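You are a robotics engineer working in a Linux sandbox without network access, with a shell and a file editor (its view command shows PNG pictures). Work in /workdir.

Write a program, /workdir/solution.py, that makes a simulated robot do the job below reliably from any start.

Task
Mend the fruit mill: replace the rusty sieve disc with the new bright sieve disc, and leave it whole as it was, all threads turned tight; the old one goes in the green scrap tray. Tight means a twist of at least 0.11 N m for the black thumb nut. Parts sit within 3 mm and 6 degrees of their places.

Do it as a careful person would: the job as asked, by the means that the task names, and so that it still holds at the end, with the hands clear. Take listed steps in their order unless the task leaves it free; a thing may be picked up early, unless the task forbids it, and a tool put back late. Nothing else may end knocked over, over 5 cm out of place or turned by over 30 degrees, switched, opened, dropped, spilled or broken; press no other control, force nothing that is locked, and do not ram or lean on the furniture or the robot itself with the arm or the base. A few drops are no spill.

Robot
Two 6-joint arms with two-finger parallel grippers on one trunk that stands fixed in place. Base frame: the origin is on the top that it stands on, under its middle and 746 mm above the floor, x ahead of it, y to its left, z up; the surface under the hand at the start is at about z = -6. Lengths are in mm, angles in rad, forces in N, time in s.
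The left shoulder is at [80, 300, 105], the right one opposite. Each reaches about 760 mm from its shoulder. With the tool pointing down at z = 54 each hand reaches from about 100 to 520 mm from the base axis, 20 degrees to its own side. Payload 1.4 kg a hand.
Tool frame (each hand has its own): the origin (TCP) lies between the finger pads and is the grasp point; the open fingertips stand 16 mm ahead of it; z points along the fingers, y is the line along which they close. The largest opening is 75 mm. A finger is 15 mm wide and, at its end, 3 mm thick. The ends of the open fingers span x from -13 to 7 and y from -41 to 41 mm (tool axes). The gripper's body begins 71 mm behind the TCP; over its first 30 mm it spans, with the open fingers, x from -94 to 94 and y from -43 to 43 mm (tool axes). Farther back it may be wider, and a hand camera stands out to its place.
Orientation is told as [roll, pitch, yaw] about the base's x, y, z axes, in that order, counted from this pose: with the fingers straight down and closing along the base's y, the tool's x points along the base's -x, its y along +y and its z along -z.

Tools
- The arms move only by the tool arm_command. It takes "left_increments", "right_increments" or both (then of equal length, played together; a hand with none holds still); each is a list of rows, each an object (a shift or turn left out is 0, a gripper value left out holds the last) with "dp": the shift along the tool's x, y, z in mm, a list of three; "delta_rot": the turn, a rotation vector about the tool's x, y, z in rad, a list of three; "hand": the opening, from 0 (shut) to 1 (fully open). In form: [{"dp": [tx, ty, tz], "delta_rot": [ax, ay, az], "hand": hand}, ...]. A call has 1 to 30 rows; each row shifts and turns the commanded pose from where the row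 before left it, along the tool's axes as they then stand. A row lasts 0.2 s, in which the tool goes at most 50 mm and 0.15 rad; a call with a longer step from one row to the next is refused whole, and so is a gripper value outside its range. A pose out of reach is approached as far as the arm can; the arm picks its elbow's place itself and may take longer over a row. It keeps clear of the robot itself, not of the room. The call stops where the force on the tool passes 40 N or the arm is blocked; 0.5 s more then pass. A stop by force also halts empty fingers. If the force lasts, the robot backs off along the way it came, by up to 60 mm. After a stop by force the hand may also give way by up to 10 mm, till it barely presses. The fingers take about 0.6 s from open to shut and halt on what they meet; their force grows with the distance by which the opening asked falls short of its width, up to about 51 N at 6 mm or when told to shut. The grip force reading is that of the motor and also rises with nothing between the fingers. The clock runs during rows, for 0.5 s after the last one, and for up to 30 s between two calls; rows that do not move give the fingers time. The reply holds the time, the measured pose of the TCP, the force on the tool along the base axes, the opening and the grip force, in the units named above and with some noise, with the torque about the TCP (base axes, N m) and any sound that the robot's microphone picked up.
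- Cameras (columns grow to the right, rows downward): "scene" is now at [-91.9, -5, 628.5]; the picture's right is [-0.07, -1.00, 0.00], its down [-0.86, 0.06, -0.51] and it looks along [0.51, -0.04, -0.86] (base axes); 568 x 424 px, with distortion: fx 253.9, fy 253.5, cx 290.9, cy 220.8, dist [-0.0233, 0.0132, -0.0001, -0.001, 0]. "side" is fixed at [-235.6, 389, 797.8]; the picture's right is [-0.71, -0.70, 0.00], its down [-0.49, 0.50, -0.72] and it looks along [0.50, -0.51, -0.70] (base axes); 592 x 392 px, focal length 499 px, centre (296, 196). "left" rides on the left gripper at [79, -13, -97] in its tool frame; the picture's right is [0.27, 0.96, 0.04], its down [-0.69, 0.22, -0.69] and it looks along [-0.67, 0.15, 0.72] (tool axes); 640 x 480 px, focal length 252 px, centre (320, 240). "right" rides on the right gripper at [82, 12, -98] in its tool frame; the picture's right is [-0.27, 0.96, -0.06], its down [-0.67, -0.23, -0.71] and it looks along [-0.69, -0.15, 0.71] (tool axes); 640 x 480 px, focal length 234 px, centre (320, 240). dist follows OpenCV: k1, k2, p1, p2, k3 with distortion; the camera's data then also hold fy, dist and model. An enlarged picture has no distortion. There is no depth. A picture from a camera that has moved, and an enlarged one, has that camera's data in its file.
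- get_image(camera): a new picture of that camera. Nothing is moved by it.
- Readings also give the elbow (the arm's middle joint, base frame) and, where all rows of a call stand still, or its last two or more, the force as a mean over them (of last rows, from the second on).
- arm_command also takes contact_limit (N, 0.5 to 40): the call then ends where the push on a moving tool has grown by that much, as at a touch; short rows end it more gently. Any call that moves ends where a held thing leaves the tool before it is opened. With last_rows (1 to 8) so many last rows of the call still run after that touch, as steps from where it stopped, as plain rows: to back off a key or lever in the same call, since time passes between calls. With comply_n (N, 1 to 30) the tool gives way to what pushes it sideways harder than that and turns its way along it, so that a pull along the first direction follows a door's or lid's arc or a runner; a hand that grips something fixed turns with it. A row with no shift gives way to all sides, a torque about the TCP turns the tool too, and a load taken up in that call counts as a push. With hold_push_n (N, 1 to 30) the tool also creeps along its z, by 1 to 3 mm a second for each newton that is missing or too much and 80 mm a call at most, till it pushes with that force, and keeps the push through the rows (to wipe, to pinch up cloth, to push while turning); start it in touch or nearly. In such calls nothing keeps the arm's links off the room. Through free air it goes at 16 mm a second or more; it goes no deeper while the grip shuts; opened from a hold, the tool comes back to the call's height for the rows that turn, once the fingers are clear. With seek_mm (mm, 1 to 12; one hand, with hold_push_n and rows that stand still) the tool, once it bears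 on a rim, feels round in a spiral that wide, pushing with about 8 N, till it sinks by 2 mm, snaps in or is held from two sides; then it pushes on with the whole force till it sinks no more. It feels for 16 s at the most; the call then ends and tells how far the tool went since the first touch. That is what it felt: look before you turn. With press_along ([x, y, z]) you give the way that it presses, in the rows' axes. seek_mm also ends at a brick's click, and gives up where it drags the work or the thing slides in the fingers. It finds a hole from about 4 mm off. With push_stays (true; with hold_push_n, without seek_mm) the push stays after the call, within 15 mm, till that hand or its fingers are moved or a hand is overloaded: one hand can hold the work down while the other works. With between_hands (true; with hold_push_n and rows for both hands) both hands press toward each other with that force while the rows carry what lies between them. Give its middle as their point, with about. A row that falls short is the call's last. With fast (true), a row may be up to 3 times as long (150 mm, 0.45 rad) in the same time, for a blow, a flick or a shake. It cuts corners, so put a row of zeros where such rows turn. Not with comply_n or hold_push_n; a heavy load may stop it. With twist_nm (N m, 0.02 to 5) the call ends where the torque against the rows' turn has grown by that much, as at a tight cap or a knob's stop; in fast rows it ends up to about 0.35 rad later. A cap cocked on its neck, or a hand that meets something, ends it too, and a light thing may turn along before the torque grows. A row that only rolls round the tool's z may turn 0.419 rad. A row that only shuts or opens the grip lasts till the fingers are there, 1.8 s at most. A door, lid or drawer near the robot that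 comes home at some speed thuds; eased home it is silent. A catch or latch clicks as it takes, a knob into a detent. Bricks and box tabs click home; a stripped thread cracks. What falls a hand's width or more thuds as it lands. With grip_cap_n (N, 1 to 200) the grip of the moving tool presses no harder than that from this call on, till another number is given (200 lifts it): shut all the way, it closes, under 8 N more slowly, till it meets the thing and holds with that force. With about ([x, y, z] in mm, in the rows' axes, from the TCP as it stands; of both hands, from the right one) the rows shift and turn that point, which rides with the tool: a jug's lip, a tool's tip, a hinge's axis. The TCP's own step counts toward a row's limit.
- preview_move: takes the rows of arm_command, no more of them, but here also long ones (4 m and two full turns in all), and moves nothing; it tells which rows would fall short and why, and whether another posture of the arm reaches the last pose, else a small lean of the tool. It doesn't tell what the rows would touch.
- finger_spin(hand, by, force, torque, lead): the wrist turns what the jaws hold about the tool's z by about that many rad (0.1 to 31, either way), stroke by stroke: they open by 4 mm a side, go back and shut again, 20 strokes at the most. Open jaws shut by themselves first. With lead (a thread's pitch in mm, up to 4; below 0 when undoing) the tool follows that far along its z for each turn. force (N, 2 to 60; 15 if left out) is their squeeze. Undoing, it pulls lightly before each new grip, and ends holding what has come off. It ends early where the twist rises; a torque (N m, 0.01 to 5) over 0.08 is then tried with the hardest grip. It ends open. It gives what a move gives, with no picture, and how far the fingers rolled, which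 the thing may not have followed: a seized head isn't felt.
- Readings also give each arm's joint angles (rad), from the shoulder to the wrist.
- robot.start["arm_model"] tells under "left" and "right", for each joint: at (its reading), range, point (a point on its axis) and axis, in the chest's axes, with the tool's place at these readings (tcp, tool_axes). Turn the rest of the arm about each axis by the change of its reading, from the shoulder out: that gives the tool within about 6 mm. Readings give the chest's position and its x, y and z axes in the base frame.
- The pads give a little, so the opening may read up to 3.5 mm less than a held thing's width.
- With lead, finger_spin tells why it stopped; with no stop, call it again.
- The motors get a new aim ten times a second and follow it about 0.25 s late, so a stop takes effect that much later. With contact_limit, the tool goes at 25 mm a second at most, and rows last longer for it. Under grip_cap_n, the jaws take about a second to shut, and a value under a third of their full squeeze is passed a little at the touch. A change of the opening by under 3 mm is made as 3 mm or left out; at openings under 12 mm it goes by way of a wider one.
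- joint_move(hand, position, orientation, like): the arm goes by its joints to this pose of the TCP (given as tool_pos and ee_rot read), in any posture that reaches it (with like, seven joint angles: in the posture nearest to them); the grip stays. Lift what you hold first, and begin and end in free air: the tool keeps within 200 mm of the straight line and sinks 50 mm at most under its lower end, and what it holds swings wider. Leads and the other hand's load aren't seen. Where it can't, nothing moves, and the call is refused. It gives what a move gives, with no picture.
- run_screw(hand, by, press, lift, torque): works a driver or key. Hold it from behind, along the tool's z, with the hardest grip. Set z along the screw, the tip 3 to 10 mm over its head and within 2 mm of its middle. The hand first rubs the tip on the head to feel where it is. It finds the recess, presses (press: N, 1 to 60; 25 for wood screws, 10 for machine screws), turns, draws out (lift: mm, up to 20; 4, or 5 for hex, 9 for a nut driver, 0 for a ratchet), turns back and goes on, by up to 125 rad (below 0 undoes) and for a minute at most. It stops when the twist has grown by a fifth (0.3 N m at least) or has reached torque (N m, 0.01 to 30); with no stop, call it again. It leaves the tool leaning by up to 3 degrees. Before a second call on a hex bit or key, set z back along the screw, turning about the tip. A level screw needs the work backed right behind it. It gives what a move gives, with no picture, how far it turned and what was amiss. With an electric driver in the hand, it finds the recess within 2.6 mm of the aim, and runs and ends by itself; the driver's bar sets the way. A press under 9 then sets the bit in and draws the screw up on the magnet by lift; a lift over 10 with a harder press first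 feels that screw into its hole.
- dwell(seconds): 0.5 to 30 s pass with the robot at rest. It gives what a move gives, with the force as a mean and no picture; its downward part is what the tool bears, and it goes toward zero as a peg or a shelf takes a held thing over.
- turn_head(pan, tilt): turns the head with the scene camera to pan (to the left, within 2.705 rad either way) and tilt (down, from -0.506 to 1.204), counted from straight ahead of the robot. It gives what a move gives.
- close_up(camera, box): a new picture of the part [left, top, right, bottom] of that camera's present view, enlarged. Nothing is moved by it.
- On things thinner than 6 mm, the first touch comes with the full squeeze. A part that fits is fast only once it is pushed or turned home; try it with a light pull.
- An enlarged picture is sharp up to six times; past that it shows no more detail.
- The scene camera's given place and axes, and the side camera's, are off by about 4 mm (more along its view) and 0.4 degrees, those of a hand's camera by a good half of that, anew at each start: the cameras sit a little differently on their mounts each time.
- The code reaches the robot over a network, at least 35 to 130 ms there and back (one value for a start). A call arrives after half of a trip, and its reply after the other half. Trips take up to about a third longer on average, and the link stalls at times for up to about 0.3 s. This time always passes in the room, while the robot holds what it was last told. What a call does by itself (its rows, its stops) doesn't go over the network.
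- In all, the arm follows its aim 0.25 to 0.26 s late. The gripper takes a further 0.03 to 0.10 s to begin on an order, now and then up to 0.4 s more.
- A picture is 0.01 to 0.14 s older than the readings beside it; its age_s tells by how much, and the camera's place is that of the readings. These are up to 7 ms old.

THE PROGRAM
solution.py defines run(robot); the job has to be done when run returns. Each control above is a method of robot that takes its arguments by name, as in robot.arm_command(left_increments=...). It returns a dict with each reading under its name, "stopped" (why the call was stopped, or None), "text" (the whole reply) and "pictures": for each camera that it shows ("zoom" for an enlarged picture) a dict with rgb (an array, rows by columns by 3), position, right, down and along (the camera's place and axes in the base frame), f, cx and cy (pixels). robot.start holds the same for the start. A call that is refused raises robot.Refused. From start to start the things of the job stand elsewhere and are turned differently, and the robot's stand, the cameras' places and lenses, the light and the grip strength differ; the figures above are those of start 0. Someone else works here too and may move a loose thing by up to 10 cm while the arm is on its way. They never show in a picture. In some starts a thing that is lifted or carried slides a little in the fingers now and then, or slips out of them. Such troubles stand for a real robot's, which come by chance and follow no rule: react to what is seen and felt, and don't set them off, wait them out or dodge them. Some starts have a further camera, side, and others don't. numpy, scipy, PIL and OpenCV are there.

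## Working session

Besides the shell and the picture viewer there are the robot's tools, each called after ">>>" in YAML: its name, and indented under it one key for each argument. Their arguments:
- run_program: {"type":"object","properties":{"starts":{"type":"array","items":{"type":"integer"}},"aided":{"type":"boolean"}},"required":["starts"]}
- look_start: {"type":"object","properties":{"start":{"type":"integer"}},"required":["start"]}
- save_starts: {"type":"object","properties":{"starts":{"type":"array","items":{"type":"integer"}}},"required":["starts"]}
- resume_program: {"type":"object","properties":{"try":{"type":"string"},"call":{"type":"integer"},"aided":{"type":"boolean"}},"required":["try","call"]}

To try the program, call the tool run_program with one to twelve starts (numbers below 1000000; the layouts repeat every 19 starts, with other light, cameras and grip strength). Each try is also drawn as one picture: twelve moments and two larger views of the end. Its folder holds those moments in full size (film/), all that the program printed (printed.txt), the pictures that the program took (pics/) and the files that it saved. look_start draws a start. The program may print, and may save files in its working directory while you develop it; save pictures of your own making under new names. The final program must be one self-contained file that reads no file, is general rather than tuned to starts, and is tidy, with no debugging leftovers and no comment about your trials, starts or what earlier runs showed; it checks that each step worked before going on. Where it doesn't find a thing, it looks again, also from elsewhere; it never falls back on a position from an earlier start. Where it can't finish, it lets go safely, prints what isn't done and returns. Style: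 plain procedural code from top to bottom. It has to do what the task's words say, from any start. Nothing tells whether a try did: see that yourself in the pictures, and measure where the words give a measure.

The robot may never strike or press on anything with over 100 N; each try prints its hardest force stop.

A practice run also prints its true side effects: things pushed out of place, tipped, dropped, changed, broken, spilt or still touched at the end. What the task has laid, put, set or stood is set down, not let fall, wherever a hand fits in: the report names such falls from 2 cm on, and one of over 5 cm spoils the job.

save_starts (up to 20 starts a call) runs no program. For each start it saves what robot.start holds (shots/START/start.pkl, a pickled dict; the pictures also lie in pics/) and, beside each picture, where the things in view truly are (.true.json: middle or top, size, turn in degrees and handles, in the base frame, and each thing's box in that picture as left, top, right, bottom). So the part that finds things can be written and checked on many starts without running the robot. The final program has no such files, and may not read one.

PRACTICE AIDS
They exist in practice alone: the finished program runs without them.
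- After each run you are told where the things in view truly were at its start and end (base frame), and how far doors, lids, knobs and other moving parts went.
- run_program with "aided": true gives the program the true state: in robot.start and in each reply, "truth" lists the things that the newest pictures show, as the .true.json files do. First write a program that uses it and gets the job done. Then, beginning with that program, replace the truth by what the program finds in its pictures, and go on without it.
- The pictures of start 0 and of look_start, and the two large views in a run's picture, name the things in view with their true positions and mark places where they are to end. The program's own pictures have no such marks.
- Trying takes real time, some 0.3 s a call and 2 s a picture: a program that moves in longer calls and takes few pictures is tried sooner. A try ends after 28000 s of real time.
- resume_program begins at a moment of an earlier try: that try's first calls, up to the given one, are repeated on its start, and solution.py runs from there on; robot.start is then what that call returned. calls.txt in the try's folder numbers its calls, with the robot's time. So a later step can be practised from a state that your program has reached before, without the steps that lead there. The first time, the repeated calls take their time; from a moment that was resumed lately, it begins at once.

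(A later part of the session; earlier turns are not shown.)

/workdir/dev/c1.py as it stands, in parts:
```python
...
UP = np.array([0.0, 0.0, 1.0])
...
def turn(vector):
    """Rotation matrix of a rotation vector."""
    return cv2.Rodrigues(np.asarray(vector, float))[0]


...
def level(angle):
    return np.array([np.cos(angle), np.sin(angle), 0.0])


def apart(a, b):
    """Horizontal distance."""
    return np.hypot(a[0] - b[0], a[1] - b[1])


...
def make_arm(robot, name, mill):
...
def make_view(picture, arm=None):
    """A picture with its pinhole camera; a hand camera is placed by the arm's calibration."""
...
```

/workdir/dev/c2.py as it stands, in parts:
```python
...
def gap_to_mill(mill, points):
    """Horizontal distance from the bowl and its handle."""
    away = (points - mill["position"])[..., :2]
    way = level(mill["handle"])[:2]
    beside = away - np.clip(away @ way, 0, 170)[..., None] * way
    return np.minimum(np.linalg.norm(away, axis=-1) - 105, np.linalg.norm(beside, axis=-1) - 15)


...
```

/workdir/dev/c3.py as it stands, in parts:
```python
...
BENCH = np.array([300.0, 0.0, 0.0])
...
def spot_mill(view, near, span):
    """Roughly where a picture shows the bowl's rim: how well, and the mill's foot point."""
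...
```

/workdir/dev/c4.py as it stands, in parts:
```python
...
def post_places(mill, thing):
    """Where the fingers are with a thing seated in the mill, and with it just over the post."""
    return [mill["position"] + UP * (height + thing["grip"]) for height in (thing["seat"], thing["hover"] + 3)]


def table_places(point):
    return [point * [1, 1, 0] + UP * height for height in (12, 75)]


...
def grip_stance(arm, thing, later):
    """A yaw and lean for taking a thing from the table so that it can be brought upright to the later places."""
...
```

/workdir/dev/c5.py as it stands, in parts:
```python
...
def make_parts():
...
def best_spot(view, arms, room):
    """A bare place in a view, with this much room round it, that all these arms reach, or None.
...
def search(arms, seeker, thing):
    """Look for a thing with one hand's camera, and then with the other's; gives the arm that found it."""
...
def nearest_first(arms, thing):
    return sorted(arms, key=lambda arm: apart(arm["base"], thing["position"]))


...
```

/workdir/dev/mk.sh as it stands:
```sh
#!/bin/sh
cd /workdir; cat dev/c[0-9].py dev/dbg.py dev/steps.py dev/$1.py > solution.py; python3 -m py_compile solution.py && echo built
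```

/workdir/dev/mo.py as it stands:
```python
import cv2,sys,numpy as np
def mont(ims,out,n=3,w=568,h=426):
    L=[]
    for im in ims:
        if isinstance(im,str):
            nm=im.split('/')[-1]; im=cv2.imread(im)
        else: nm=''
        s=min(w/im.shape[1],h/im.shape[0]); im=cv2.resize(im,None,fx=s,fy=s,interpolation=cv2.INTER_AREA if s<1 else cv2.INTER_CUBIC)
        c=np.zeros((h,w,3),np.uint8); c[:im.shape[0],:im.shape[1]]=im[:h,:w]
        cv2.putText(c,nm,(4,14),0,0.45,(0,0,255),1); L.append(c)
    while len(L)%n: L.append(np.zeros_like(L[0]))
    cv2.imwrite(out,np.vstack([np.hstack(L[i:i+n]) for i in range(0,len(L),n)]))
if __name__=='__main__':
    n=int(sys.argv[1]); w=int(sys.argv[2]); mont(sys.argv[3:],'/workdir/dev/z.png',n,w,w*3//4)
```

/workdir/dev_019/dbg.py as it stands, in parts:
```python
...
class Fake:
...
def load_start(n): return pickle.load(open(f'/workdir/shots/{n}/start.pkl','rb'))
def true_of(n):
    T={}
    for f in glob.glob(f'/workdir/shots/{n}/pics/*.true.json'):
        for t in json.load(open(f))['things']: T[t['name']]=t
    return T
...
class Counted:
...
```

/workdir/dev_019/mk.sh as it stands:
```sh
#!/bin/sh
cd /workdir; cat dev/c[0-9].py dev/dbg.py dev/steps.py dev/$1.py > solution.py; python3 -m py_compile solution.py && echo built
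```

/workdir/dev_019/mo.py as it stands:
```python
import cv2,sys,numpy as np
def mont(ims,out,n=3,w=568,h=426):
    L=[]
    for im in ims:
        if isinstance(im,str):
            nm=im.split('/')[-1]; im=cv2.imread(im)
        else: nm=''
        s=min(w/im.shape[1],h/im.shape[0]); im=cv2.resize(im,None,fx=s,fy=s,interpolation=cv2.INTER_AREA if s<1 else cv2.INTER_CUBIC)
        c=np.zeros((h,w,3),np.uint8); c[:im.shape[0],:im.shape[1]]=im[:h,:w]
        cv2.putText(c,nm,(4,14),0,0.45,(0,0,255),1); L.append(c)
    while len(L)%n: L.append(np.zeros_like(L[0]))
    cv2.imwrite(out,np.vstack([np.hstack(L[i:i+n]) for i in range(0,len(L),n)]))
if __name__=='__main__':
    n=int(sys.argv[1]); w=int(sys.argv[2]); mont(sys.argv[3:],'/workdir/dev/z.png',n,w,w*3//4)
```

```bash
cd /workdir && grep -n -B8 -A14 'STOP' runs/025_start305/out.txt | cut -c1-220 | head -90
```

```text
172-   sight#284 bright disc span115 (125, 130, 0) (([ 2.9 , -0.15, -3.26]), ([-0.1, -0. ,  0. ]))
173-   sight#288 bright disc span40 (122, 131, -5) (([-0.71,  0.35,  5.1 ]), ([ 0.3, -0.4,  0. ]))
174-   settled 1 [0.85 1.12 2.42] [-1. -4. -9.  8. -1. -2.] 17
175-   sight#292 bright disc span12 (116, 122, 0) (([ 1.11,  2.55, -0.97]), ([0. , 0.1, 0. ]))
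176-   settled 1 [0.61 0.35 2.38] [ 1. -4. -2. -4. -1. -2.] -5
177-   sight#296 bright disc span5 (108, 112, 0) (([ 1.52,  0.95, -0.99]), ([0. , 0.1, 0. ]))
178-   settled 0 [-0.79 -0.17  1.55] [  0.  -4.   3. -12.  -1.  -2.] -20
179-  shut bright disc t646.3 p[514.23 107.52  16.93] lag[ 0  1 -6 -4 -1 -1] F[2.2, 1.8, 0.6] T[0.0, 0.02, 0.03] w20.8 g52.7
180:STOP stopped in row 6 (right hand): the held thing left the tool; the commanded pose is now the measured one ["right joints allow a turn about the tool's z of: [2.094, -2.094]", 'stopped in row 6 (right hand): the he
181-RETRY the right arm was stopped: stopped in row 6 (right hand): the held thing left the tool; the commanded pose is now the measured one 
182-   sight#307 bright disc span115 (125, 129, 0) (([-4.55, -6.45, -2.95]), ([-0.1, -0. ,  0. ]))
183-   sight#311 bright disc span40 (122, 130, 0) (([0.56, 0.64, 4.07]), ([ 0.3, -0.3,  0. ]))
184-   settled 1 [-0.9   0.33 -2.91] [-1. -4. -8.  6. -1. -1.] 5
185-   sight#315 bright disc span12 (116, 120, 0) (([ 1.65,  1.67, -0.75]), ([-0. ,  0.1,  0. ]))
186-   settled 0 [-0.48 -0.12  2.18] [-2. -4. -0. -4. -2. -2.] -12
187-   sight#318 bright disc span5 (101, 106, 0) (([ 0.61,  0.51, -0.82]), ([0., 0., 0.]))
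188-   settled 0 [-0.26 -0.12  3.41] [ -2.  -4.   9. -12.  -3.  -3.] -20
189-  shut bright disc t686.5 p[513.95 106.01  18.46] lag[-3  2  0 -8 -3 -2] F[0.8, 0.5, 0.0] T[-0.03, 0.01, 0.02] w20.6 g52.9
190-spot 70 [ 420. -472.    0.]
191-   sight#327 bright disc span10 (104, 110, 0) (([0.28, 0.09, 0.28]), ([-0. , -0.1, -0. ]))
192-   held [ 7.12 -0.06  8.98] 0.686 -0.001
193-   settled 1 [-2.7   0.98 -2.78] [  1.  -4. -14.  -2.  -1.   0.] 2
194-   down 6.0 [ 0.27 -0.07  4.6 ]
--
249-== put_nut_back 409 875.1
250-   sight#412 nut span115 (89, 90, 90) (([-1.74,  2.03, -6.43]), ([-0. ,  0.1,  0. ]))
251-   sight#416 nut span40 (72, 90, 90) (([ 1.85, -2.38,  2.19]), ([ 0. ,  0.1, -0. ]))
252-   settled 0 [0.66 1.05 0.84] [ 1. -4. -2.  0.  0. -0.] -6
253-   sight#419 nut span12 (79, 90, 90) (([-0.36,  0.62,  0.67]), ([ 0. ,  0.1, -0. ]))
254-   settled 0 [-0.92 -0.56 -0.23] [ 0. -4. -2. -1. -1. -0.] -12
255-   sight#422 nut span5 (82, 90, 90) (([ 0.3 , -0.6 ,  0.18]), ([ 0.1,  0.1, -0. ]))
256-  shut nut t896.8 p[307.45 489.26   7.21] lag[ 0 -3 -3 -2 -2 -1] F[0.1, -0.2, -0.4] T[-0.01, 0.01, 0.02] w26.7 g25.7
257:STOP stopped in row 5 (left hand): the held thing left the tool; the commanded pose is now the measured one ["left joints allow a turn about the tool's z of: [2.094, -2.094]", 'stopped in row 5 (left hand): the held 
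258-RETRY the left arm was stopped: stopped in row 5 (left hand): the held thing left the tool; the commanded pose is now the measured one 
259-   sight#432 nut span115 (84, 90, 90) (([-0.14,  7.09, -4.09]), ([-0. ,  0.1,  0. ]))
260-   sight#436 nut span40 (80, 90, 90) (([ 2.71, -1.83, -0.06]), ([ 0. ,  0.1, -0. ]))
261-   settled 0 [0.24 0.63 1.  ] [ 0. -4. -1. -1. -1. -1.] -12
262-   sight#439 nut span12 (83, 90, 90) (([ 0.23, -0.16,  0.52]), ([ 0. ,  0.1, -0. ]))
263-   settled 0 [-0.32  0.51  0.  ] [ 0. -4. -1. -1. -2. -0.] -3
264-   sight#442 nut span5 (81, 90, 90) (([ 0.5 , -0.27,  0.47]), ([ 0.1,  0.1, -0. ]))
265-  shut nut t928.6 p[311.83 495.07   7.38] lag[ 1 -5 -1 -2 -3  2] F[1.3, 0.7, -0.6] T[-0.02, 0.03, 0.01] w26.7 g25.9
266-   sight#448 nut span10 (61, 61, 90) (([ 0.46,  1.68, -1.32]), ([ 0.3, -0.3,  0. ]))
267-   held [1.26 0.19 8.75] 0.204 -0.007
268-   mill (127, 75) [-0.6  -1.12 -0.04]
269-   settled 0 [ 0.48 -0.26  0.62] [-0. -4. -2. -0. -1. -1.] -8
270-   sight#452 nut span10 (59, 62, 90) (([ 0.17,  0.34, -0.16]), ([ 0.3, -0.3,  0. ]))
271-   held [0.97 0.25 9.09] 0.197 -0.008
```

```bash
cd /workdir && ls runs | tr '\n' ' '; echo; ls runs/025_start304 | grep -v pkl; cat runs/025_start304/printed.txt; grep -l "the held thing left" runs/*/out.txt
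```

```text
002_start1 003_start1 004_start16 005_start1 005_start16 006_start1 006_start16 006_start5 006_start9 007_start16 008_start16 009_start1 010_start1 011_start1 012_start0 012_start1 012_start10 012_start11 012_start2 012_start3 012_start4 012_start5 012_start6 012_start7 012_start8 012_start9 013_start1 015_start1 015_start6 016_start0 016_start1 016_start2 016_start3 016_start4 016_start6 016_start7 016_start8 017_start0 017_start6 018_start11 018_start7 019_start0 019_start2 019_start3 019_start4 019_start6 019_start8 020_start0 020_start1 020_start11 020_start14 020_start3 020_start5 020_start7 020_start9 021_start102 021_start105 021_start106 021_start107 021_start108 021_start109 021_start110 021_start111 021_start112 021_start113 021_start98 025_start304 025_start305 025_start306 025_start307 025_start308 025_start309 025_start310 025_start311 025_start312 025_start313 
calls.txt
film
film.png
out.txt
pics
printed.txt
solution.py
Trouble: the nut is not where it was.
The mill is mended; its nut was turned tight with about 0.29 N m.
runs/016_start3/out.txt
runs/016_start8/out.txt
runs/019_start8/out.txt
runs/020_start1/out.txt
runs/021_start102/out.txt
runs/025_start305/out.txt
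runs/025_start310/out.txt
```

```bash
cd /workdir && for s in 313 311 306; do echo == $s; grep -E "screwed|started|pulled|strokes|loosen" runs/025_start$s/out.txt | cut -c1-150 | (head -8; echo ...; tail -12); done
```

```text
== 313
strokes 0.18 3.0
  loosen -0.067 t161.4 p[242.46  49.86 122.93] lag[ 0 10 18 -2 -4 10] F[1.6, -1.7, 5.9] T[-0.02, 0.04, -0.04] w26.9 g20.4
  pulled [-0.26  0.79  0.58] 
  pulled [-0.27  0.46  0.57] 
  pulled [-0.46  0.22  0.4 ] 
  pulled [-1.26  1.83  5.67] 
  started 0.099 t789.2 p[240.68  48.14 128.58] lag[  0   8   4   6  10 -14] F[-1.6, 1.1, 0.8] T[0.17, 0.0, 0.06] w26.5 g22.4
  pulled [-0.08  0.18  0.78] 
...
== 311
strokes 0.18 3.0
  loosen -0.115 t157.7 p[270.89 -29.29 121.22] lag[  1  12  15   4  10 -11] F[0.6, 2.0, 6.5] T[-0.05, -0.04, -0.12] w26.7 g21.4
  pulled [ 0.04 -0.83  0.44] 
  pulled [-0.19 -0.41  0.71] 
  pulled [-0.43 -0.25  0.67] 
  pulled [-0.48 -0.59  7.8 ] 
  started 0.098 t773.7 p[272.03 -30.15 130.1 ] lag[-1  8  3  8  4 11] F[-1.6, -2.7, 0.3] T[0.09, 0.04, 0.09] w26.7 g21.4
  pulled [-0.76 -0.14  0.42] 
...
== 306
strokes 0.18 3.0
  loosen -0.071 t141.4 p[271.8  -40.52 124.29] lag[ 0 13 15 -8  6 -9] F[1.3, 1.1, 5.4] T[0.09, -0.02, -0.05] w27.0 g21.3
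  pulled [-0.26 -0.39  0.43] 
  pulled [-0.17 -0.82  0.41] 
  pulled [ 0.22 -0.43  0.51] 
  pulled [-0.02 -0.44 10.22] 
  started 0.086 t652.4 p[272.79 -41.34 128.85] lag[-1 10  5  4 -4 10] F[0.1, -0.2, 2.7] T[-0.17, 0.16, 0.07] w26.5 g22.4
  pulled [-0.39 -0.2   0.51] 
...
```

```bash
cd /workdir && for s in 313 311 306; do echo == $s; grep -E "screwed" runs/025_start$s/out.txt | cut -c1-140 | tail -14; done; echo; for d in runs/020_start{0,1,3,5,7}; do echo == $d; grep bearings $d/out.txt | cut -c1-200; grep screwed $d/out.txt | tail -14 | sed -E 's/ t[0-9.]+ p.*g[0-9.]+ / /' | tr '\n' ';'; echo; done
```

```text
== 313
  screwed 0.18 -1.3 0.012 t1048.5 p[241.07  48.12 122.04] lag[  1  11  10   3   2 -13] F[0.3, -0.8, 3.7] T[0.06, -0.01, 0.08] w26.9 g22.3 []
  screwed 0.18 -1.5 0.006 t1049.9 p[241.07  48.14 122.03] lag[  2  10  12   2   1 -13] F[0.7, -1.7, 3.8] T[0.11, -0.14, 0.08] w26.9 g22.8 []
  screwed 0.18 -1.6 -0.004 t1051.3 p[241.    47.88 122.12] lag[  2   8  14   0   2 -12] F[-0.2, -1.5, 2.9] T[0.12, -0.12, 0.07] w26.9 g23.0 
  screwed 0.18 -1.8 0.059 t1052.7 p[240.95  47.77 122.1 ] lag[  1  11  10   4  -3 -17] F[-0.4, -1.7, 2.6] T[0.09, -0.16, 0.14] w26.9 g23.0 [
  screwed 0.07 -2.0 0.052 t1053.9 p[240.9   47.74 122.11] lag[  0   9  12   2  -5 -19] F[0.1, -0.9, 1.6] T[0.1, -0.14, 0.11] w26.9 g22.4 []
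  screwed 0.07 -2.0 0.067 t1055.1 p[240.95  47.69 122.1 ] lag[  1  11  11   4  -5 -20] F[0.9, 0.2, 1.6] T[-0.01, -0.04, 0.13] w26.5 g22.4 []
  screwed 0.07 -2.0 0.057 t1056.4 p[240.97  47.51 121.99] lag[  2  11  10   5  -2 -19] F[0.1, 1.1, -0.1] T[0.06, -0.11, 0.12] w26.5 g22.1 []
  screwed 0.07 -2.0 0.059 t1057.6 p[241.28  47.34 122.07] lag[  3  11  11   5  -2 -18] F[-0.5, -1.1, 0.4] T[0.16, -0.07, 0.13] w26.5 g21.6 [
  screwed 0.07 -2.0 0.106 t1058.8 p[241.16  47.14 122.07] lag[ -1  10  12   4  -8 -24] F[0.1, -0.6, 0.6] T[0.12, -0.16, 0.17] w26.5 g21.6 []
  screwed 0.07 -2.0 0.129 t1060.0 p[241.09  47.2  122.07] lag[  1  10  11   4  -6 -24] F[0.1, -0.2, 4.0] T[0.03, -0.04, 0.21] w26.5 g21.8 []
  screwed 0.07 -2.0 0.145 t1061.2 p[241.13  47.17 121.96] lag[  1  11  10   6  -7 -26] F[0.0, -0.7, 2.7] T[-0.03, -0.09, 0.23] w26.5 g21.5 [
  screwed 0.07 -2.0 0.118 t1062.4 p[241.04  47.15 121.96] lag[  2   9  13   3  -5 -24] F[-0.5, -0.2, 3.8] T[0.04, -0.1, 0.19] w26.5 g21.6 []
  screwed 0.07 -2.0 0.12 t1063.6 p[241.09  47.12 121.95] lag[  1  11  10   6  -7 -26] F[-0.1, 0.0, 3.4] T[0.05, -0.1, 0.18] w26.5 g21.4 []
  screwed 0.07 -2.0 0.212 t1064.9 p[241.04  47.11 121.94] lag[  1  10  11   6  -8 -34] F[0.2, -0.1, 3.4] T[0.01, 0.0, 0.28] w26.5 g21.3 []
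== 311
  screwed 0.18 -0.9 0.031 t1026.5 p[271.77 -28.79 122.17] lag[-2 12 14  4 -4 14] F[0.9, -0.7, 1.7] T[-0.01, 0.1, 0.1] w26.7 g22.0 []
  screwed 0.18 -1.1 0.023 t1027.9 p[271.88 -28.78 122.15] lag[-3 12 12  6 -6 12] F[0.2, 0.1, 1.7] T[0.07, -0.09, 0.1] w26.7 g22.0 []
  screwed 0.18 -1.3 0.013 t1029.3 p[272.19 -29.   122.19] lag[-2 16  9  9 -6 15] F[1.2, 0.4, 2.3] T[0.0, 0.08, 0.06] w26.7 g22.4 []
  screwed 0.18 -1.5 0.016 t1030.8 p[272.1  -28.95 122.33] lag[ 0 13 12  6  1 12] F[-0.1, -1.5, 2.3] T[-0.05, 0.27, 0.09] w26.7 g22.4 []
  screwed 0.18 -1.6 0.009 t1032.2 p[272.46 -29.26 122.25] lag[ 2 14 11  8  3 14] F[-0.3, -1.4, 2.4] T[-0.04, 0.26, 0.06] w26.7 g22.6 []
  screwed 0.18 -1.8 0.024 t1033.7 p[272.03 -28.76 122.09] lag[-3 12 12  7  0 10] F[-1.2, -2.5, 2.2] T[-0.02, 0.3, 0.13] w26.7 g21.9 []
  screwed 0.18 -2.0 0.095 t1035.1 p[272.58 -29.29 122.01] lag[ 1 15  9 10  4 21] F[0.4, -0.2, 3.2] T[0.05, 0.22, 0.17] w26.7 g21.7 []
  screwed 0.07 -2.0 0.106 t1036.3 p[272.16 -29.04 122.09] lag[-3 13 12  8  4 21] F[-0.4, -1.2, 4.2] T[0.09, 0.08, 0.19] w26.7 g22.1 []
  screwed 0.07 -2.0 0.128 t1037.5 p[272.19 -29.11 121.99] lag[-1 11 14  6  4 23] F[0.9, -1.5, 2.5] T[-0.02, 0.23, 0.21] w26.7 g21.7 []
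  screwed 0.07 -2.0 0.15 t1038.7 p[272.26 -29.06 122.07] lag[-2 13 12  9  4 24] F[1.0, -1.5, 3.2] T[0.07, 0.23, 0.25] w26.7 g21.6 []
  screwed 0.07 -2.0 0.154 t1039.9 p[272.18 -29.09 121.92] lag[-1 14 10 10  7 28] F[0.1, -0.9, 4.1] T[-0.06, 0.17, 0.22] w26.7 g21.9 []
  screwed 0.07 -2.0 0.163 t1041.1 p[272.23 -29.06 122.02] lag[-2 12 13  8  4 27] F[0.5, -1.9, 4.2] T[0.03, 0.16, 0.24] w26.7 g21.7 []
  screwed 0.07 -2.0 0.145 t1042.3 p[272.23 -29.05 122.01] lag[-3 13 12  9  2 24] F[0.5, -0.2, 4.0] T[-0.03, 0.1, 0.24] w26.7 g22.2 []
  screwed 0.07 -2.0 0.225 t1043.5 p[271.66 -29.21 122.1 ] lag[-2 14 11  9  7 32] F[0.9, -1.9, 2.3] T[0.06, 0.15, 0.32] w26.7 g22.3 []
== 306
  screwed 0.07 -1.8 0.063 t916.3 p[273.21 -41.08 123.  ] lag[-1 11  8 -1 -3 13] F[0.4, -0.1, 3.0] T[-0.07, 0.01, 0.15] w27.0 g21.3 []
  screwed 0.07 -1.9 0.072 t917.5 p[273.12 -40.92 123.01] lag[-1 12  7 -1 -1 16] F[-0.3, -1.5, 1.8] T[-0.01, -0.03, 0.14] w27.0 g21.3 []
  screwed 0.07 -2.0 0.11 t918.7 p[273.12 -40.98 123.  ] lag[-1 10  9 -3  0 19] F[-1.1, -1.2, 1.2] T[0.02, -0.05, 0.19] w27.0 g20.9 []
  screwed 0.07 -2.0 0.075 t919.8 p[273.35 -41.13 123.02] lag[-1 13  6  1 -1 20] F[0.4, 0.6, 3.1] T[0.12, 0.03, 0.11] w27.0 g21.8 []
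  screwed 0.07 -2.0 0.124 t921.0 p[273.33 -41.18 123.02] lag[ 0 11  8 -1  3 23] F[-0.3, 0.5, 1.6] T[0.14, 0.05, 0.18] w27.0 g21.3 []
  screwed 0.07 -2.0 0.126 t922.2 p[273.31 -41.15 123.02] lag[-1 11  9 -1  1 25] F[-0.2, -1.5, 2.1] T[0.05, -0.04, 0.16] w27.0 g21.3 []
  screwed 0.07 -2.0 0.19 t923.4 p[273.51 -41.2  122.93] lag[-2 12  6  2  1 29] F[0.4, -1.3, 1.8] T[0.11, 0.02, 0.25] w27.0 g21.3 []
  screwed 0.07 -2.0 0.172 t924.5 p[273.28 -40.96 122.63] lag[-2 11  8  0  2 26] F[-1.1, -2.1, 0.5] T[0.09, 0.02, 0.24] w27.0 g21.7 []
  screwed 0.07 -2.0 0.177 t925.7 p[273.36 -40.94 122.62] lag[-2 11  8  0  0 27] F[-0.1, -2.3, 0.2] T[0.11, 0.11, 0.24] w27.0 g21.5 []
  screwed 0.07 -2.0 0.168 t926.9 p[273.86 -41.   122.54] lag[ 0 12  7  2  1 28] F[0.8, 0.0, 0.4] T[0.01, 0.1, 0.22] w26.8 g21.6 []
  screwed 0.07 -2.0 0.11 t928.0 p[273.75 -40.55 122.57] lag[-2 14  5  4  1 21] F[-0.2, -1.8, 1.5] T[0.02, 0.05, 0.17] w26.8 g20.4 []
  screwed 0.07 -2.0 0.051 t929.7 p[274.46 -40.45 122.78] lag[-1 10 10  0 -2 18] F[1.0, 0.2, 2.6] T[0.04, 0.0, 0.08] w26.5 g22.6 []
  screwed 0.07 -2.0 0.165 t930.9 p[274.44 -40.73 122.69] lag[-1 13  5  3  1 28] F[0.2, -0.8, 3.4] T[0.17, 0.07, 0.21] w26.5 g22.3 []
  screwed 0.07 -2.0 0.302 t932.1 p[274.59 -40.67 122.7 ] lag[-1 13  6  5  4 41] F[1.1, 0.3, 2.8] T[0.1, 0.1, 0.36] w26.5 g22.1 []

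== runs/020_start0
bearings [-50. -50.] [('steel', [329.0, -112.0, 57.0], -51.0, 0), ('crank', [364.0, -154.0, 83.0], -51.0, 1)]
  screwed 0.18 -1.6 -0.015 [42.0, -50.0, -50.0];  screwed 0.18 -1.8 0.008 [32.0, -50.0, -50.0];  screwed 0.18 -2.0 0.071 [24.0, -50.0, -50.0];  screwed 0.07 -2.0 0.089 [21.0, -50.0, -50.0];  screwed 0.07 -2.0 0.085 [19.0, -50.0, -50.0];  screwed 0.07 -2.0 0.125 [17.0, -50.0, -50.0];  screwed 0.07 -2.0 0.083 [17.0, -50.0, -50.0];  screwed 0.07 -2.0 0.066 [17.0, -50.0, -50.0];  screwed 0.07 -2.0 0.128 [15.0, -50.0, -50.0];  screwed 0.07 -2.0 0.15 [13.0, -50.0, -50.0];  screwed 0.07 -2.0 0.156 [11.0, -50.0, -50.0];  screwed 0.07 -2.0 0.152 [9.0, -50.0, -50.0];  screwed 0.07 -2.0 0.126 [7.0, -50.0, -50.0];  screwed 0.07 -2.0 0.214 [7.0, -50.0, -50.0];
== runs/020_start1
bearings [-114. -115.] [('steel', [261.0, 45.0, 59.0], -116.0, 0), ('crank', [237.0, -5.0, 84.0], -116.0, 1)]
  screwed 0.18 -0.7 0.024 [26.0, -115.0, -115.0];  screwed 0.18 -0.9 0.032 [16.0, -115.0, -115.0];  screwed 0.18 -1.1 0.031 [7.0, -115.0, -115.0];  screwed 0.18 -1.3 0.023 [-2.0, -115.0, -115.0];  screwed 0.18 -1.5 0.009 [-12.0, -115.0, -115.0];  screwed 0.18 -1.6 0.013 [-21.0, -115.0, -115.0];  screwed 0.18 -1.8 0.077 [-30.0, -115.0, -115.0];  screwed 0.07 -2.0 0.059 [-33.0, -115.0, -115.0];  screwed 0.07 -2.0 0.099 [-36.0, -115.0, -115.0];  screwed 0.07 -2.0 0.116 [-39.0, -115.0, -115.0];  screwed 0.07 -2.0 0.14 [-41.0, -115.0, -115.0];  screwed 0.07 -2.0 0.152 [-43.0, -115.0, -115.0];  screwed 0.07 -2.0 0.156 [-45.0, -115.0, -115.0];  screwed 0.07 -2.0 0.181 [-48.0, -115.0, -115.0];
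== runs/020_start3
bearings [-157. -158.] [('steel', [299.0, 53.0, 60.0], -158.0, 0), ('crank', [248.0, 33.0, 86.0], -158.0, 1)]

== runs/020_start5
bearings [-95. -96.] [('steel', [310.0, 12.0, 62.0], -95.0, 0), ('crank', [305.0, -43.0, 88.0], -95.0, 1)]
  screwed 0.18 -1.3 -0.001 [3.0, -95.0, -95.0];  screwed 0.18 -1.5 0.01 [-6.0, -95.0, -95.0];  screwed 0.18 -1.7 0.001 [-15.0, -95.0, -95.0];  screwed 0.18 -1.9 0.017 [-24.0, -95.0, -95.0];  screwed 0.18 -2.0 0.116 [-32.0, -95.0, -95.0];  screwed 0.07 -2.0 0.05 [-34.0, -95.0, -95.0];  screwed 0.07 -2.0 0.093 [-36.0, -95.0, -95.0];  screwed 0.07 -2.0 0.124 [-38.0, -95.0, -95.0];  screwed 0.07 -2.0 0.161 [-40.0, -95.0, -95.0];  screwed 0.07 -2.0 0.156 [-42.0, -95.0, -95.0];  screwed 0.07 -2.0 0.162 [-44.0, -95.0, -95.0];  screwed 0.07 -2.0 0.115 [-46.0, -95.0, -95.0];  screwed 0.07 -2.0 0.144 [-48.0, -95.0, -95.0];  screwed 0.07 -2.0 0.346 [-48.0, -95.0, -95.0];
== runs/020_start7
bearings [-49. -49.] [('steel', [230.0, -7.0, 57.0], -48.0, 0), ('crank', [267.0, -48.0, 83.0], -48.0, 1)]
```

```bash
cd /workdir && cat dev/t21.py dev/env.py dev/ed.py; grep -h "^spot" runs/025_*/out.txt | tr '\n' ';'
```

```text
exec(open('/workdir/dev/env.py').read())
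say=lambda *a:None
ims=[]
for n in map(int,sys.argv[1:]):
    s=load_start(n); T=true_of(n); v=make_view(s['pictures']['scene'])
    sc,c=spot_mill(v,BENCH,400); t=T['black thumb nut']['centre']
    mill=dict(position=c,handle=np.radians(T['steel fruit mill']['yaw'])+np.pi)
    arms=[make_arm(Fake(s),h,mill) for h in('left','right')]
    sh,tp=spot_tray(v); a=best_spot(v,arms,70); b=best_spot(v,nearest_first(arms,mill)[:1],36)
    def gap(p):
        if p is None: return None
        g=[]
        for k in('green scrap tray','sieve board','fruit mill leaflet'):
            if k in T:
                x=T[k]; d=np.abs((p-x['centre'])@turn(UP*np.radians(x['yaw'])))[:2]-np.array(x['size'][:2])/2; g.append(np.linalg.norm(np.maximum(d,0)))
        return int(min(g))
    bad=sc<0.6 or apart(c,t)>20 or a is None or b is None or gap(a)<65 or gap(b)<30 or (sh>0.3 and apart(tp,T['green scrap tray']['centre'])>40)
    if bad: print(n,round(sc,2),round(apart(c,t)),round(sh,2),round(apart(tp,T['green scrap tray']['centre'])),a,gap(a),b,gap(b))
print('done')
import sys,glob; sys.path.insert(0,'/workdir/dev')
for _f in sorted(glob.glob('/workdir/dev/c[0-9].py'))+['/workdir/dev/dbg.py']: exec(compile(open(_f).read(),_f,'exec'))
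from mo import mont
def sub(p,a,b,new):
    p='/workdir/dev/'+p; s=open(p).read(); i=s.index(a); j=s.index(b,i+1) if b else len(s); open(p,'w').write(s[:i]+new+s[j:])
def rep(p,a,b):
    p='/workdir/dev/'+p; s=open(p).read(); assert s.count(a)==1,(p,a,s.count(a)); open(p,'w').write(s.replace(a,b))
spot 70 [148.   0.   0.];spot 36 [ 300. -456.    0.];spot 70 [468.  16.   0.];spot 36 [308. 488.   0.];spot 70 [ 420. -472.    0.];spot 70 [132.  80.   0.];spot 36 [ 388. -256.    0.];spot 70 [132. -96.   0.];spot 36 [316. 472.   0.];spot 70 [140. -88.   0.];spot 36 [308. 456.   0.];spot 70 [140.  88.   0.];spot 36 [ 292. -472.    0.];spot 70 [140. -72.   0.];spot 36 [372. 304.   0.];spot 70 [452.  48.   0.];spot 36 [ 348. -416.    0.];spot 70 [148.  16.   0.];spot 36 [ 348. -424.    0.];spot 70 [124. -96.   0.];spot 36 [372. 280.   0.];
```

View /workdir/runs/025_start305/film.png

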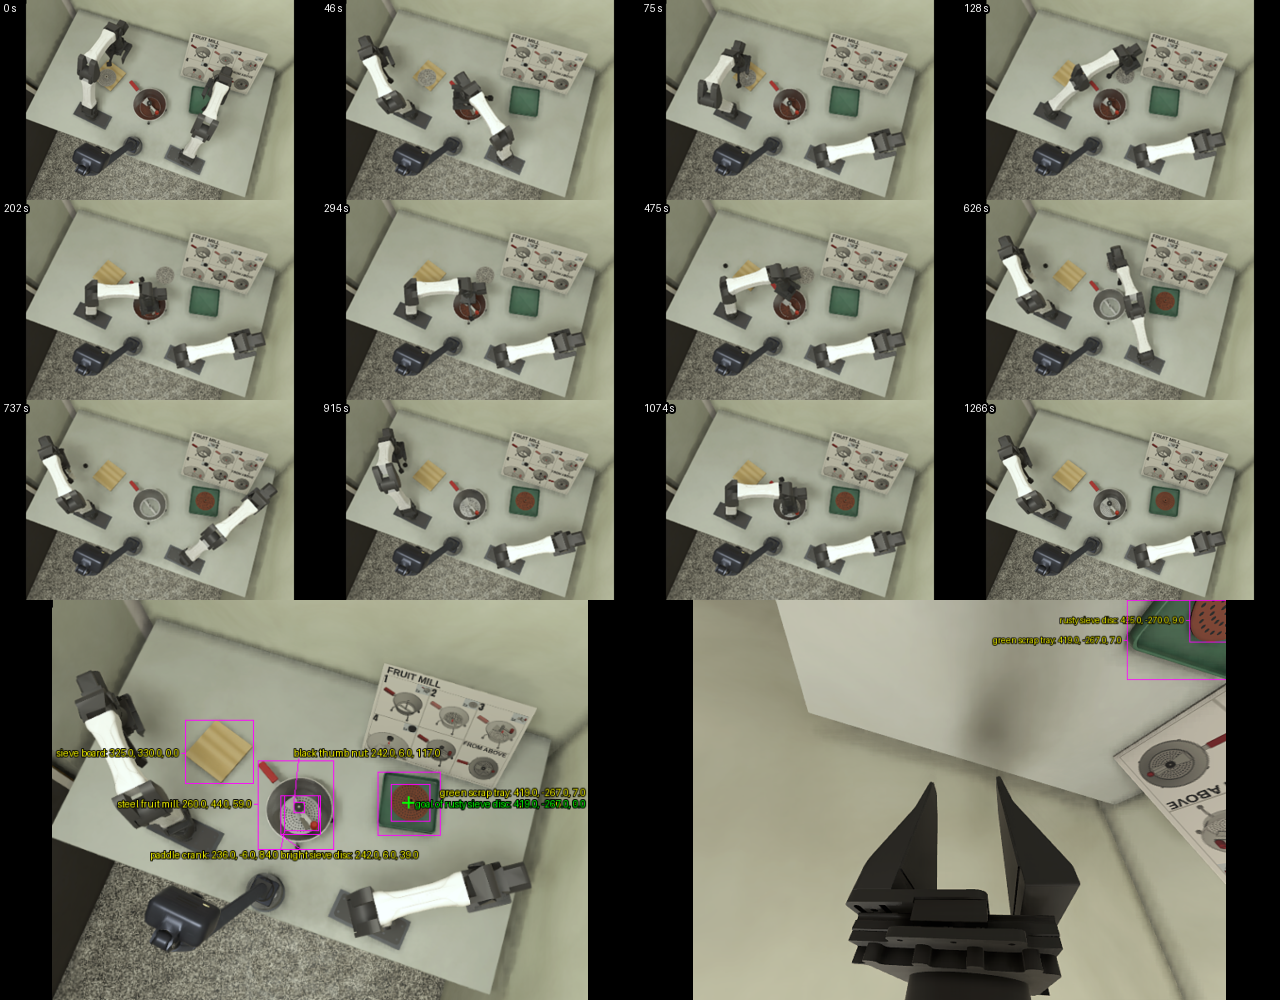

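```bash
cd /workdir && cat > dev/t22.py <<'E'
exec(open('/workdir/dev/env.py').read())
say=lambda *a:None
from multiprocessing import Pool
def job(n):
    s=load_start(n); T=true_of(n); v=make_view(s['pictures']['scene'])
    sc,c=spot_mill(v,BENCH,400)
    mill=dict(position=c,handle=np.radians(T['steel fruit mill']['yaw'])+np.pi)
    arms=[make_arm(Fake(s),h,mill) for h in('left','right')]
    rusty,bright,crank,nut=make_parts()
    turner=nearest_first(arms,mill)[0]
    a=best_spot(v,arms,70); b=best_spot(v,[turner],36)
    def gap(p,skip=()):
        g=[gap_to_mill(mill,p)+12,np.hypot(p[0],p[1])-50]+[apart(p,x['base'])-70 for x in arms]+[p[0]+60]
        for k in('green scrap tray','sieve board','fruit mill leaflet'):
            if k in T and k not in skip:
                x=T[k]; d=np.abs((p-x['centre'])@turn(UP*np.radians(x['yaw'])))[:2]-np.array(x['size'][:2])/2; g.append(np.linalg.norm(np.maximum(d,0)))
        return min(g)
    out=[n]
    for arm,thing,p,later,skip in ((arms[0],bright,np.array(T['bright sieve disc']['centre']),table_places(a),('sieve board',)),(arms[1],bright,a,post_places(mill,bright),()),(turner,nut,b,post_places(mill,nut),())):
        ok=bad=0; B=[]
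        for k in range(16):
            q=p+level(k*np.pi/8)*(60,90)[k%2]
            if gap(q,skip)<thing['radius']: continue
            thing['position']=q
            try: grip_stance(arm,thing,later); ok+=1
            except Trouble: bad+=1; B.append(q[:2].round().tolist())
        out+=[p[:2].tolist(),ok,bad,B,'|']
    return out
with Pool(4) as P:
    for o in P.imap(job,map(int,sys.argv[1:])): print(*o)
E
nproc; time OMP_NUM_THREADS=1 python3 dev/t22.py $(seq 0 18)
```

```text
2
0 [217.0, 179.0] 12 3 [[183.0, 262.0], [175.0, 221.0], [157.0, 179.0]] | [148.0, -64.0] 10 0 [] | [140.0, 0.0] 11 5 [[200.0, 0.0], [223.0, 34.0], [57.0, 34.0], [57.0, -34.0], [223.0, -34.0]] |
1 [304.0, 334.0] 16 0 [] | [444.0, 0.0] 10 0 [] | [476.0, 240.0] 15 0 [] |
2 [302.0, 263.0] 16 0 [] | [132.0, 88.0] 6 0 [] | [348.0, -496.0] 11 0 [] |
3 [367.0, 302.0] 16 0 [] | [116.0, -96.0] 7 1 [[116.0, -156.0]] | [108.0, -64.0] 10 4 [[168.0, -64.0], [150.0, -22.0], [142.0, 19.0], [66.0, -22.0]] |
4 [357.0, 316.0] 16 0 [] | [140.0, -96.0] 8 1 [[106.0, -179.0]] | [132.0, -16.0] 10 4 [[192.0, -16.0], [174.0, 26.0], [49.0, -50.0], [215.0, -50.0]] |
5 [323.0, 295.0] 16 0 [] | [140.0, 88.0] 10 0 [] | [132.0, 0.0] 10 3 [[192.0, 0.0], [215.0, 34.0], [174.0, -42.0]] |
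6 [239.0, 374.0] 11 4 [[156.0, 408.0], [179.0, 374.0], [197.0, 332.0], [205.0, 291.0]] | [148.0, -80.0] 9 1 [[114.0, -163.0]] | [308.0, 488.0] 12 0 [] |
7 [239.0, 298.0] 11 2 [[197.0, 340.0], [197.0, 256.0]] | [444.0, 48.0] 12 0 [] | [340.0, -432.0] 15 0 [] |
8 [287.0, 275.0] 15 1 [[204.0, 309.0]] | [156.0, 0.0] 6 0 [] | [308.0, -488.0] 16 0 [] |
9 [219.0, 403.0] 12 2 [[159.0, 403.0], [177.0, 361.0]] | [124.0, -96.0] 7 0 [] | [372.0, 248.0] 16 0 [] |
10 [342.0, 329.0] 16 0 [] | [148.0, 96.0] 11 0 [] | [348.0, -416.0] 14 0 [] |
11 [351.0, 310.0] 16 0 [] | [412.0, 0.0] 15 0 [] | [348.0, -200.0] 12 0 [] |
12 [256.0, 337.0] 12 3 [[173.0, 371.0], [196.0, 337.0], [214.0, 295.0]] | [428.0, 32.0] 10 0 [] | [308.0, -488.0] 16 0 [] |
13 [378.0, 317.0] 16 0 [] | [124.0, 104.0] 7 0 [] | [108.0, 88.0] 11 3 [[191.0, 122.0], [142.0, 5.0], [150.0, 46.0]] |
14 [328.0, 350.0] 16 0 [] | [420.0, 64.0] 13 0 [] | [452.0, 40.0] 15 0 [] |
15 [288.0, 321.0] 15 1 [[205.0, 287.0]] | [156.0, 0.0] 9 0 [] | [148.0, 0.0] 14 2 [[231.0, 34.0], [231.0, -34.0]] |
16 [346.0, 327.0] 16 0 [] | [156.0, 72.0] 12 0 [] | [140.0, 0.0] 11 4 [[200.0, 0.0], [223.0, 34.0], [57.0, 34.0], [57.0, -34.0]] |
17 [443.0, 285.0] 13 0 [] | [132.0, -88.0] 9 1 [[98.0, -171.0]] | [124.0, -8.0] 8 4 [[184.0, -8.0], [166.0, 34.0], [158.0, 75.0], [207.0, -42.0]] |
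18 [303.0, 320.0] 16 0 [] | [140.0, 88.0] 10 0 [] | [300.0, -496.0] 16 0 [] |
real	0m30.998s
user	0m47.243s
sys	0m0.500s
```

```bash
cd /workdir && for f in $(grep -l -E "not where it was" runs/*/out.txt); do echo "## $f"; awk '/^==/{s=$0} /^spot/{sp=sp $0} /not where it was/{print s, sp; print substr($0,1,200); n=3; next} n>0&&/sight#.*span115/{print substr($0,1,120); n=0}' $f; done; echo; for f in $(grep -l "the held thing left" runs/*/out.txt); do echo "## $f"; awk '/^==/{s=$0} /shut /{h=substr($0,1,60)} /^STOP.*held thing left/{print s, h}' $f; done
```

```text
## runs/019_start4/out.txt
== s_nuton 341 705.4 spots [140. -96.   0.] [132.  56.   0.] left
RETRY the nut is not where it was [('nut', [135.0, 58.0, 1.0], 177.0, 0), ('crank', [300.0, 8.0, 82.0], -117.0, 1), ('rusty', [289.0, -272.0, 7.0], 165.0, 0), ('bright', [306.0, 20.0, 37.0], -72.0, 0)
   sight#355 nut span115 (58, 90, 90) (([ 1.2 ,  0.26, -3.61]), ([0., 0., 0.]))
== s_nuton 341 705.4 spots [140. -96.   0.] [132.  56.   0.] left
RETRY the nut is not where it was [('nut', [135.0, 58.0, 1.0], 177.0, 0), ('crank', [300.0, 8.0, 82.0], -117.0, 1), ('rusty', [289.0, -272.0, 7.0], 165.0, 0), ('bright', [306.0, 20.0, 37.0], -72.0, 0)
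   sight#366 nut span115 (63, 90, 90) (([ 0.57, -0.95, -5.63]), ([ 0., -0.,  0.]))
== s_nuton 341 705.4 spots [140. -96.   0.] [132.  56.   0.] left
RETRY the nut is not where it was [('nut', [135.0, 58.0, 1.0], 177.0, 0), ('crank', [300.0, 8.0, 82.0], -117.0, 1), ('rusty', [289.0, -272.0, 7.0], 165.0, 0), ('bright', [306.0, 20.0, 37.0], -72.0, 0)
   sight#377 nut span115 (58, 90, 90) (([-0.47,  1.62, -2.7 ]), ([0., 0., 0.]))
== s_nuton 341 705.4 spots [140. -96.   0.] [132.  56.   0.] left
RETRY the nut is not where it was [('nut', [135.0, 58.0, 1.0], 177.0, 0), ('crank', [300.0, 8.0, 82.0], -117.0, 1), ('rusty', [289.0, -272.0, 7.0], 165.0, 0), ('bright', [306.0, 20.0, 37.0], -72.0, 0)
   sight#388 nut span115 (19, 90, 90) NONE
## runs/021_start109/out.txt
== put_nut_back 335 704.7 spots [404.  64.   0.] [ 340. -408.    0.] right
RETRY the nut is not where it was 
   sight#349 nut span115 (77, 90, 90) (([-63.7 ,  52.28,  -6.26]), ([0., 0., 0.]))
## runs/021_start112/out.txt
== put_disc_in 260 544.4 spots [132. -88.   0.] [108.  88.   0.] left
RETRY the bright disc is not where it was 
   sight#277 bright disc span115 (130, 143, 0) (([-72.43, -37.51,  -3.11]), ([-0.1,  0.1,  0. ]))
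## runs/025_start304/out.txt
== put_nut_back 350 724.6 spot 70 [148.   0.   0.]spot 36 [ 300. -456.    0.]
RETRY the nut is not where it was 
   sight#364 nut span115 (78, 90, 90) (([-1.11, -3.43, -5.  ]), ([0., 0., 0.]))
## runs/025_start305/out.txt
== put_disc_in 270 593.8 spot 70 [468.  16.   0.]spot 36 [308. 488.   0.]
RETRY the bright disc is not where it was 
   sight#284 bright disc span115 (125, 130, 0) (([ 2.9 , -0.15, -3.26]), ([-0.1, -0. ,  0. ]))

## runs/016_start3/out.txt
== s_relay 37 55.7   shut bright disc t77.3 p[351.61 305.53  19.46] lag[ 2 -5 -
## runs/016_start8/out.txt
== s_relay 36 53.1   shut bright disc t74.7 p[286.09 267.33  17.72] lag[-3 -2  
## runs/019_start8/out.txt
== s_newdisc 242 481.9   shut bright disc t506.1 p[155.47   5.79  15.35] lag[ 2 -4 
## runs/020_start1/out.txt
== s_newdisc 290 616.9   shut bright disc t645.7 p[453.94  27.65  14.55] lag[ 0 -3 
## runs/021_start102/out.txt
== put_disc_in 264 575.9   shut bright disc t611.8 p[441.7   57.14  13.05] lag[  0  -
## runs/025_start305/out.txt
== put_disc_in 270 593.8   shut bright disc t646.3 p[514.23 107.52  16.93] lag[ 0  1 
== put_nut_back 409 875.1   shut nut t896.8 p[307.45 489.26   7.21] lag[ 0 -3 -3 -2 -2
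## runs/025_start310/out.txt
== move_to_spot 40 58.3   shut bright disc t82.3 p[226.7  373.55  19.88] lag[ 1 -2  
```

```bash
cd /workdir && cat > dev/t23.py <<'E'
exec(open('/workdir/dev/env.py').read())
import re
for f in sorted(glob.glob('/workdir/runs/*/out.txt')):
    n=int(re.search(r'start(\d+)',f).group(1)); t=open(f).read()
    m=re.search(r'== (s_relay|move_to_spot).*?shut bright disc t\S+ p\[(.*?)\]',t,re.S)
    if m:
        p=np.array(m.group(2).split(),float); d=apart(p,true_of(n%19)['bright sieve disc']['centre']); print(f.split('/')[3],int(d),end='; ')
E
python3 dev/t23.py
```

```text
015_start1 8; 015_start6 12; 016_start0 7; 016_start1 7; 016_start3 15; 016_start6 12; 016_start7 7; 016_start8 7; 019_start0 8; 019_start2 4; 019_start3 14; 019_start4 6; 019_start6 11; 019_start8 7; 020_start0 9; 020_start1 8; 020_start11 8; 020_start14 10; 020_start3 14; 020_start5 3; 020_start7 7; 020_start9 1; 021_start102 10; 021_start105 1; 021_start106 12; 021_start107 6; 021_start108 6; 021_start109 9; 021_start110 5; 021_start111 1; 021_start112 7; 021_start113 12; 021_start98 5; 025_start304 9; 025_start305 9; 025_start306 7; 025_start307 10; 025_start308 5; 025_start309 1; 025_start310 12; 025_start311 10; 025_start312 5; 025_start313 3; 
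```

```bash
cd /workdir && cat > dev/e14.py <<'E'
_run=run
_scene_view=scene_view
def scene_view(robot):
    v=_scene_view(robot); v['image']=v['image']*0+np.random.RandomState(0).rand(*v['image'].shape).astype(np.float32)*255; return v
def run(robot):
    robot=Counted(robot); _run(robot); say('== end',robot.n,robot.last['time'])
E
dev/mk.sh e14
```

```text
built
```

>>> run_program:
  starts: [10,13,17]
  aided: true

```text
start 10: the program ran to its end; ended at 81 s after 56 calls; force stops 0; side effects: none; picture: runs/026_start10/film.png
truly, at the start (base frame, mm): steel fruit mill middle [315.0, 32.0, 58.0], turned -106.0 degrees; bright sieve disc middle [342.0, 329.0, 13.0], turned -178.0 degrees; paddle crank middle [300.0, -21.0, 83.0], turned -106.0 degrees; black thumb nut middle [304.0, -8.0, 118.0], turned -132.0 degrees; rusty sieve disc middle [304.0, -8.0, 38.0], turned -106.0 degrees; scrap top [362.0, -238.0, -1.0], turned -88.0 degrees; sieve board middle [342.0, 308.0, -1.0], turned -88.0 degrees; green scrap tray middle [362.0, -238.0, 6.0], turned -88.0 degrees; fruit mill leaflet middle [615.0, -246.0, 127.0], turned -81.0 degrees
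truly, at the end (base frame, mm): steel fruit mill middle [315.0, 32.0, 58.0], turned -106.0 degrees; bright sieve disc middle [342.0, 329.0, 13.0], turned -178.0 degrees; paddle crank middle [300.0, -21.0, 83.0], turned -106.0 degrees; black thumb nut middle [304.0, -8.0, 118.0], turned -132.0 degrees; rusty sieve disc middle [304.0, -8.0, 38.0], turned -106.0 degrees; scrap top [362.0, -238.0, -1.0], turned -88.0 degrees; sieve board middle [342.0, 308.0, -1.0], turned -88.0 degrees; green scrap tray middle [362.0, -238.0, 6.0], turned -88.0 degrees
Giving up: the right arm was stopped: stopped in row 8 (right hand): the arm was blocked (forearm on something outside); the commanded pose is now the measured one. Not done: rusty disc into the scrap tray, bright disc into the mill, crank back on, nut back on and tight.

start 13: the program ran to its end; ended at 1177 s after 599 calls; force stops 0; side effects: none; picture: runs/026_start13/film.png
truly, at the start (base frame, mm): steel fruit mill middle [247.0, 15.0, 61.0], turned -81.0 degrees; bright sieve disc middle [378.0, 317.0, 16.0], turned -32.0 degrees; paddle crank middle [256.0, -40.0, 86.0], turned -81.0 degrees; black thumb nut middle [254.0, -27.0, 121.0], turned -122.0 degrees; rusty sieve disc middle [254.0, -27.0, 41.0], turned -81.0 degrees; scrap top [307.0, -290.0, 2.0], turned -80.0 degrees; sieve board middle [368.0, 331.0, 2.0], turned -93.0 degrees; green scrap tray middle [307.0, -290.0, 9.0], turned -80.0 degrees; fruit mill leaflet middle [583.0, -245.0, 130.0], turned -93.0 degrees
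truly, at the end (base frame, mm): steel fruit mill middle [248.0, 14.0, 61.0], turned -80.0 degrees; bright sieve disc middle [255.0, -27.0, 41.0], turned -9.0 degrees; paddle crank middle [257.0, -40.0, 86.0], turned -80.0 degrees; black thumb nut middle [255.0, -28.0, 119.0], turned -79.0 degrees; rusty sieve disc middle [307.0, -294.0, 11.0], turned -154.0 degrees; scrap top [307.0, -290.0, 2.0], turned -80.0 degrees; sieve board middle [368.0, 331.0, 2.0], turned -93.0 degrees; green scrap tray middle [307.0, -290.0, 9.0], turned -80.0 degrees
The mill is mended; its nut was turned tight with about 0.21 N m.

start 17: the program ran to its end; ended at 1085 s after 529 calls; force stops 0; side effects: none; picture: runs/026_start17/film.png
truly, at the start (base frame, mm): steel fruit mill middle [309.0, 80.0, 61.0], turned -114.0 degrees; bright sieve disc middle [443.0, 285.0, 16.0], turned 31.0 degrees; paddle crank middle [286.0, 30.0, 86.0], turned -114.0 degrees; black thumb nut middle [292.0, 42.0, 119.0], turned 106.0 degrees; rusty sieve disc middle [292.0, 42.0, 41.0], turned -114.0 degrees; scrap top [300.0, -267.0, 2.0], turned -120.0 degrees; sieve board middle [435.0, 305.0, 2.0], turned -121.0 degrees; green scrap tray middle [300.0, -267.0, 9.0], turned -120.0 degrees; fruit mill leaflet middle [570.0, -269.0, 130.0], turned -94.0 degrees
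truly, at the end (base frame, mm): steel fruit mill middle [308.0, 80.0, 61.0], turned -114.0 degrees; bright sieve disc middle [291.0, 42.0, 41.0], turned -45.0 degrees; paddle crank middle [286.0, 30.0, 86.0], turned -116.0 degrees; black thumb nut middle [291.0, 42.0, 119.0], turned -5.0 degrees; rusty sieve disc middle [304.0, -272.0, 11.0], turned -154.0 degrees; scrap top [300.0, -267.0, 2.0], turned -120.0 degrees; green scrap tray middle [300.0, -267.0, 9.0], turned -120.0 degrees; sieve board middle [435.0, 305.0, 2.0], turned -121.0 degrees
The mill is mended; its nut was turned tight with about 0.25 N m.
```

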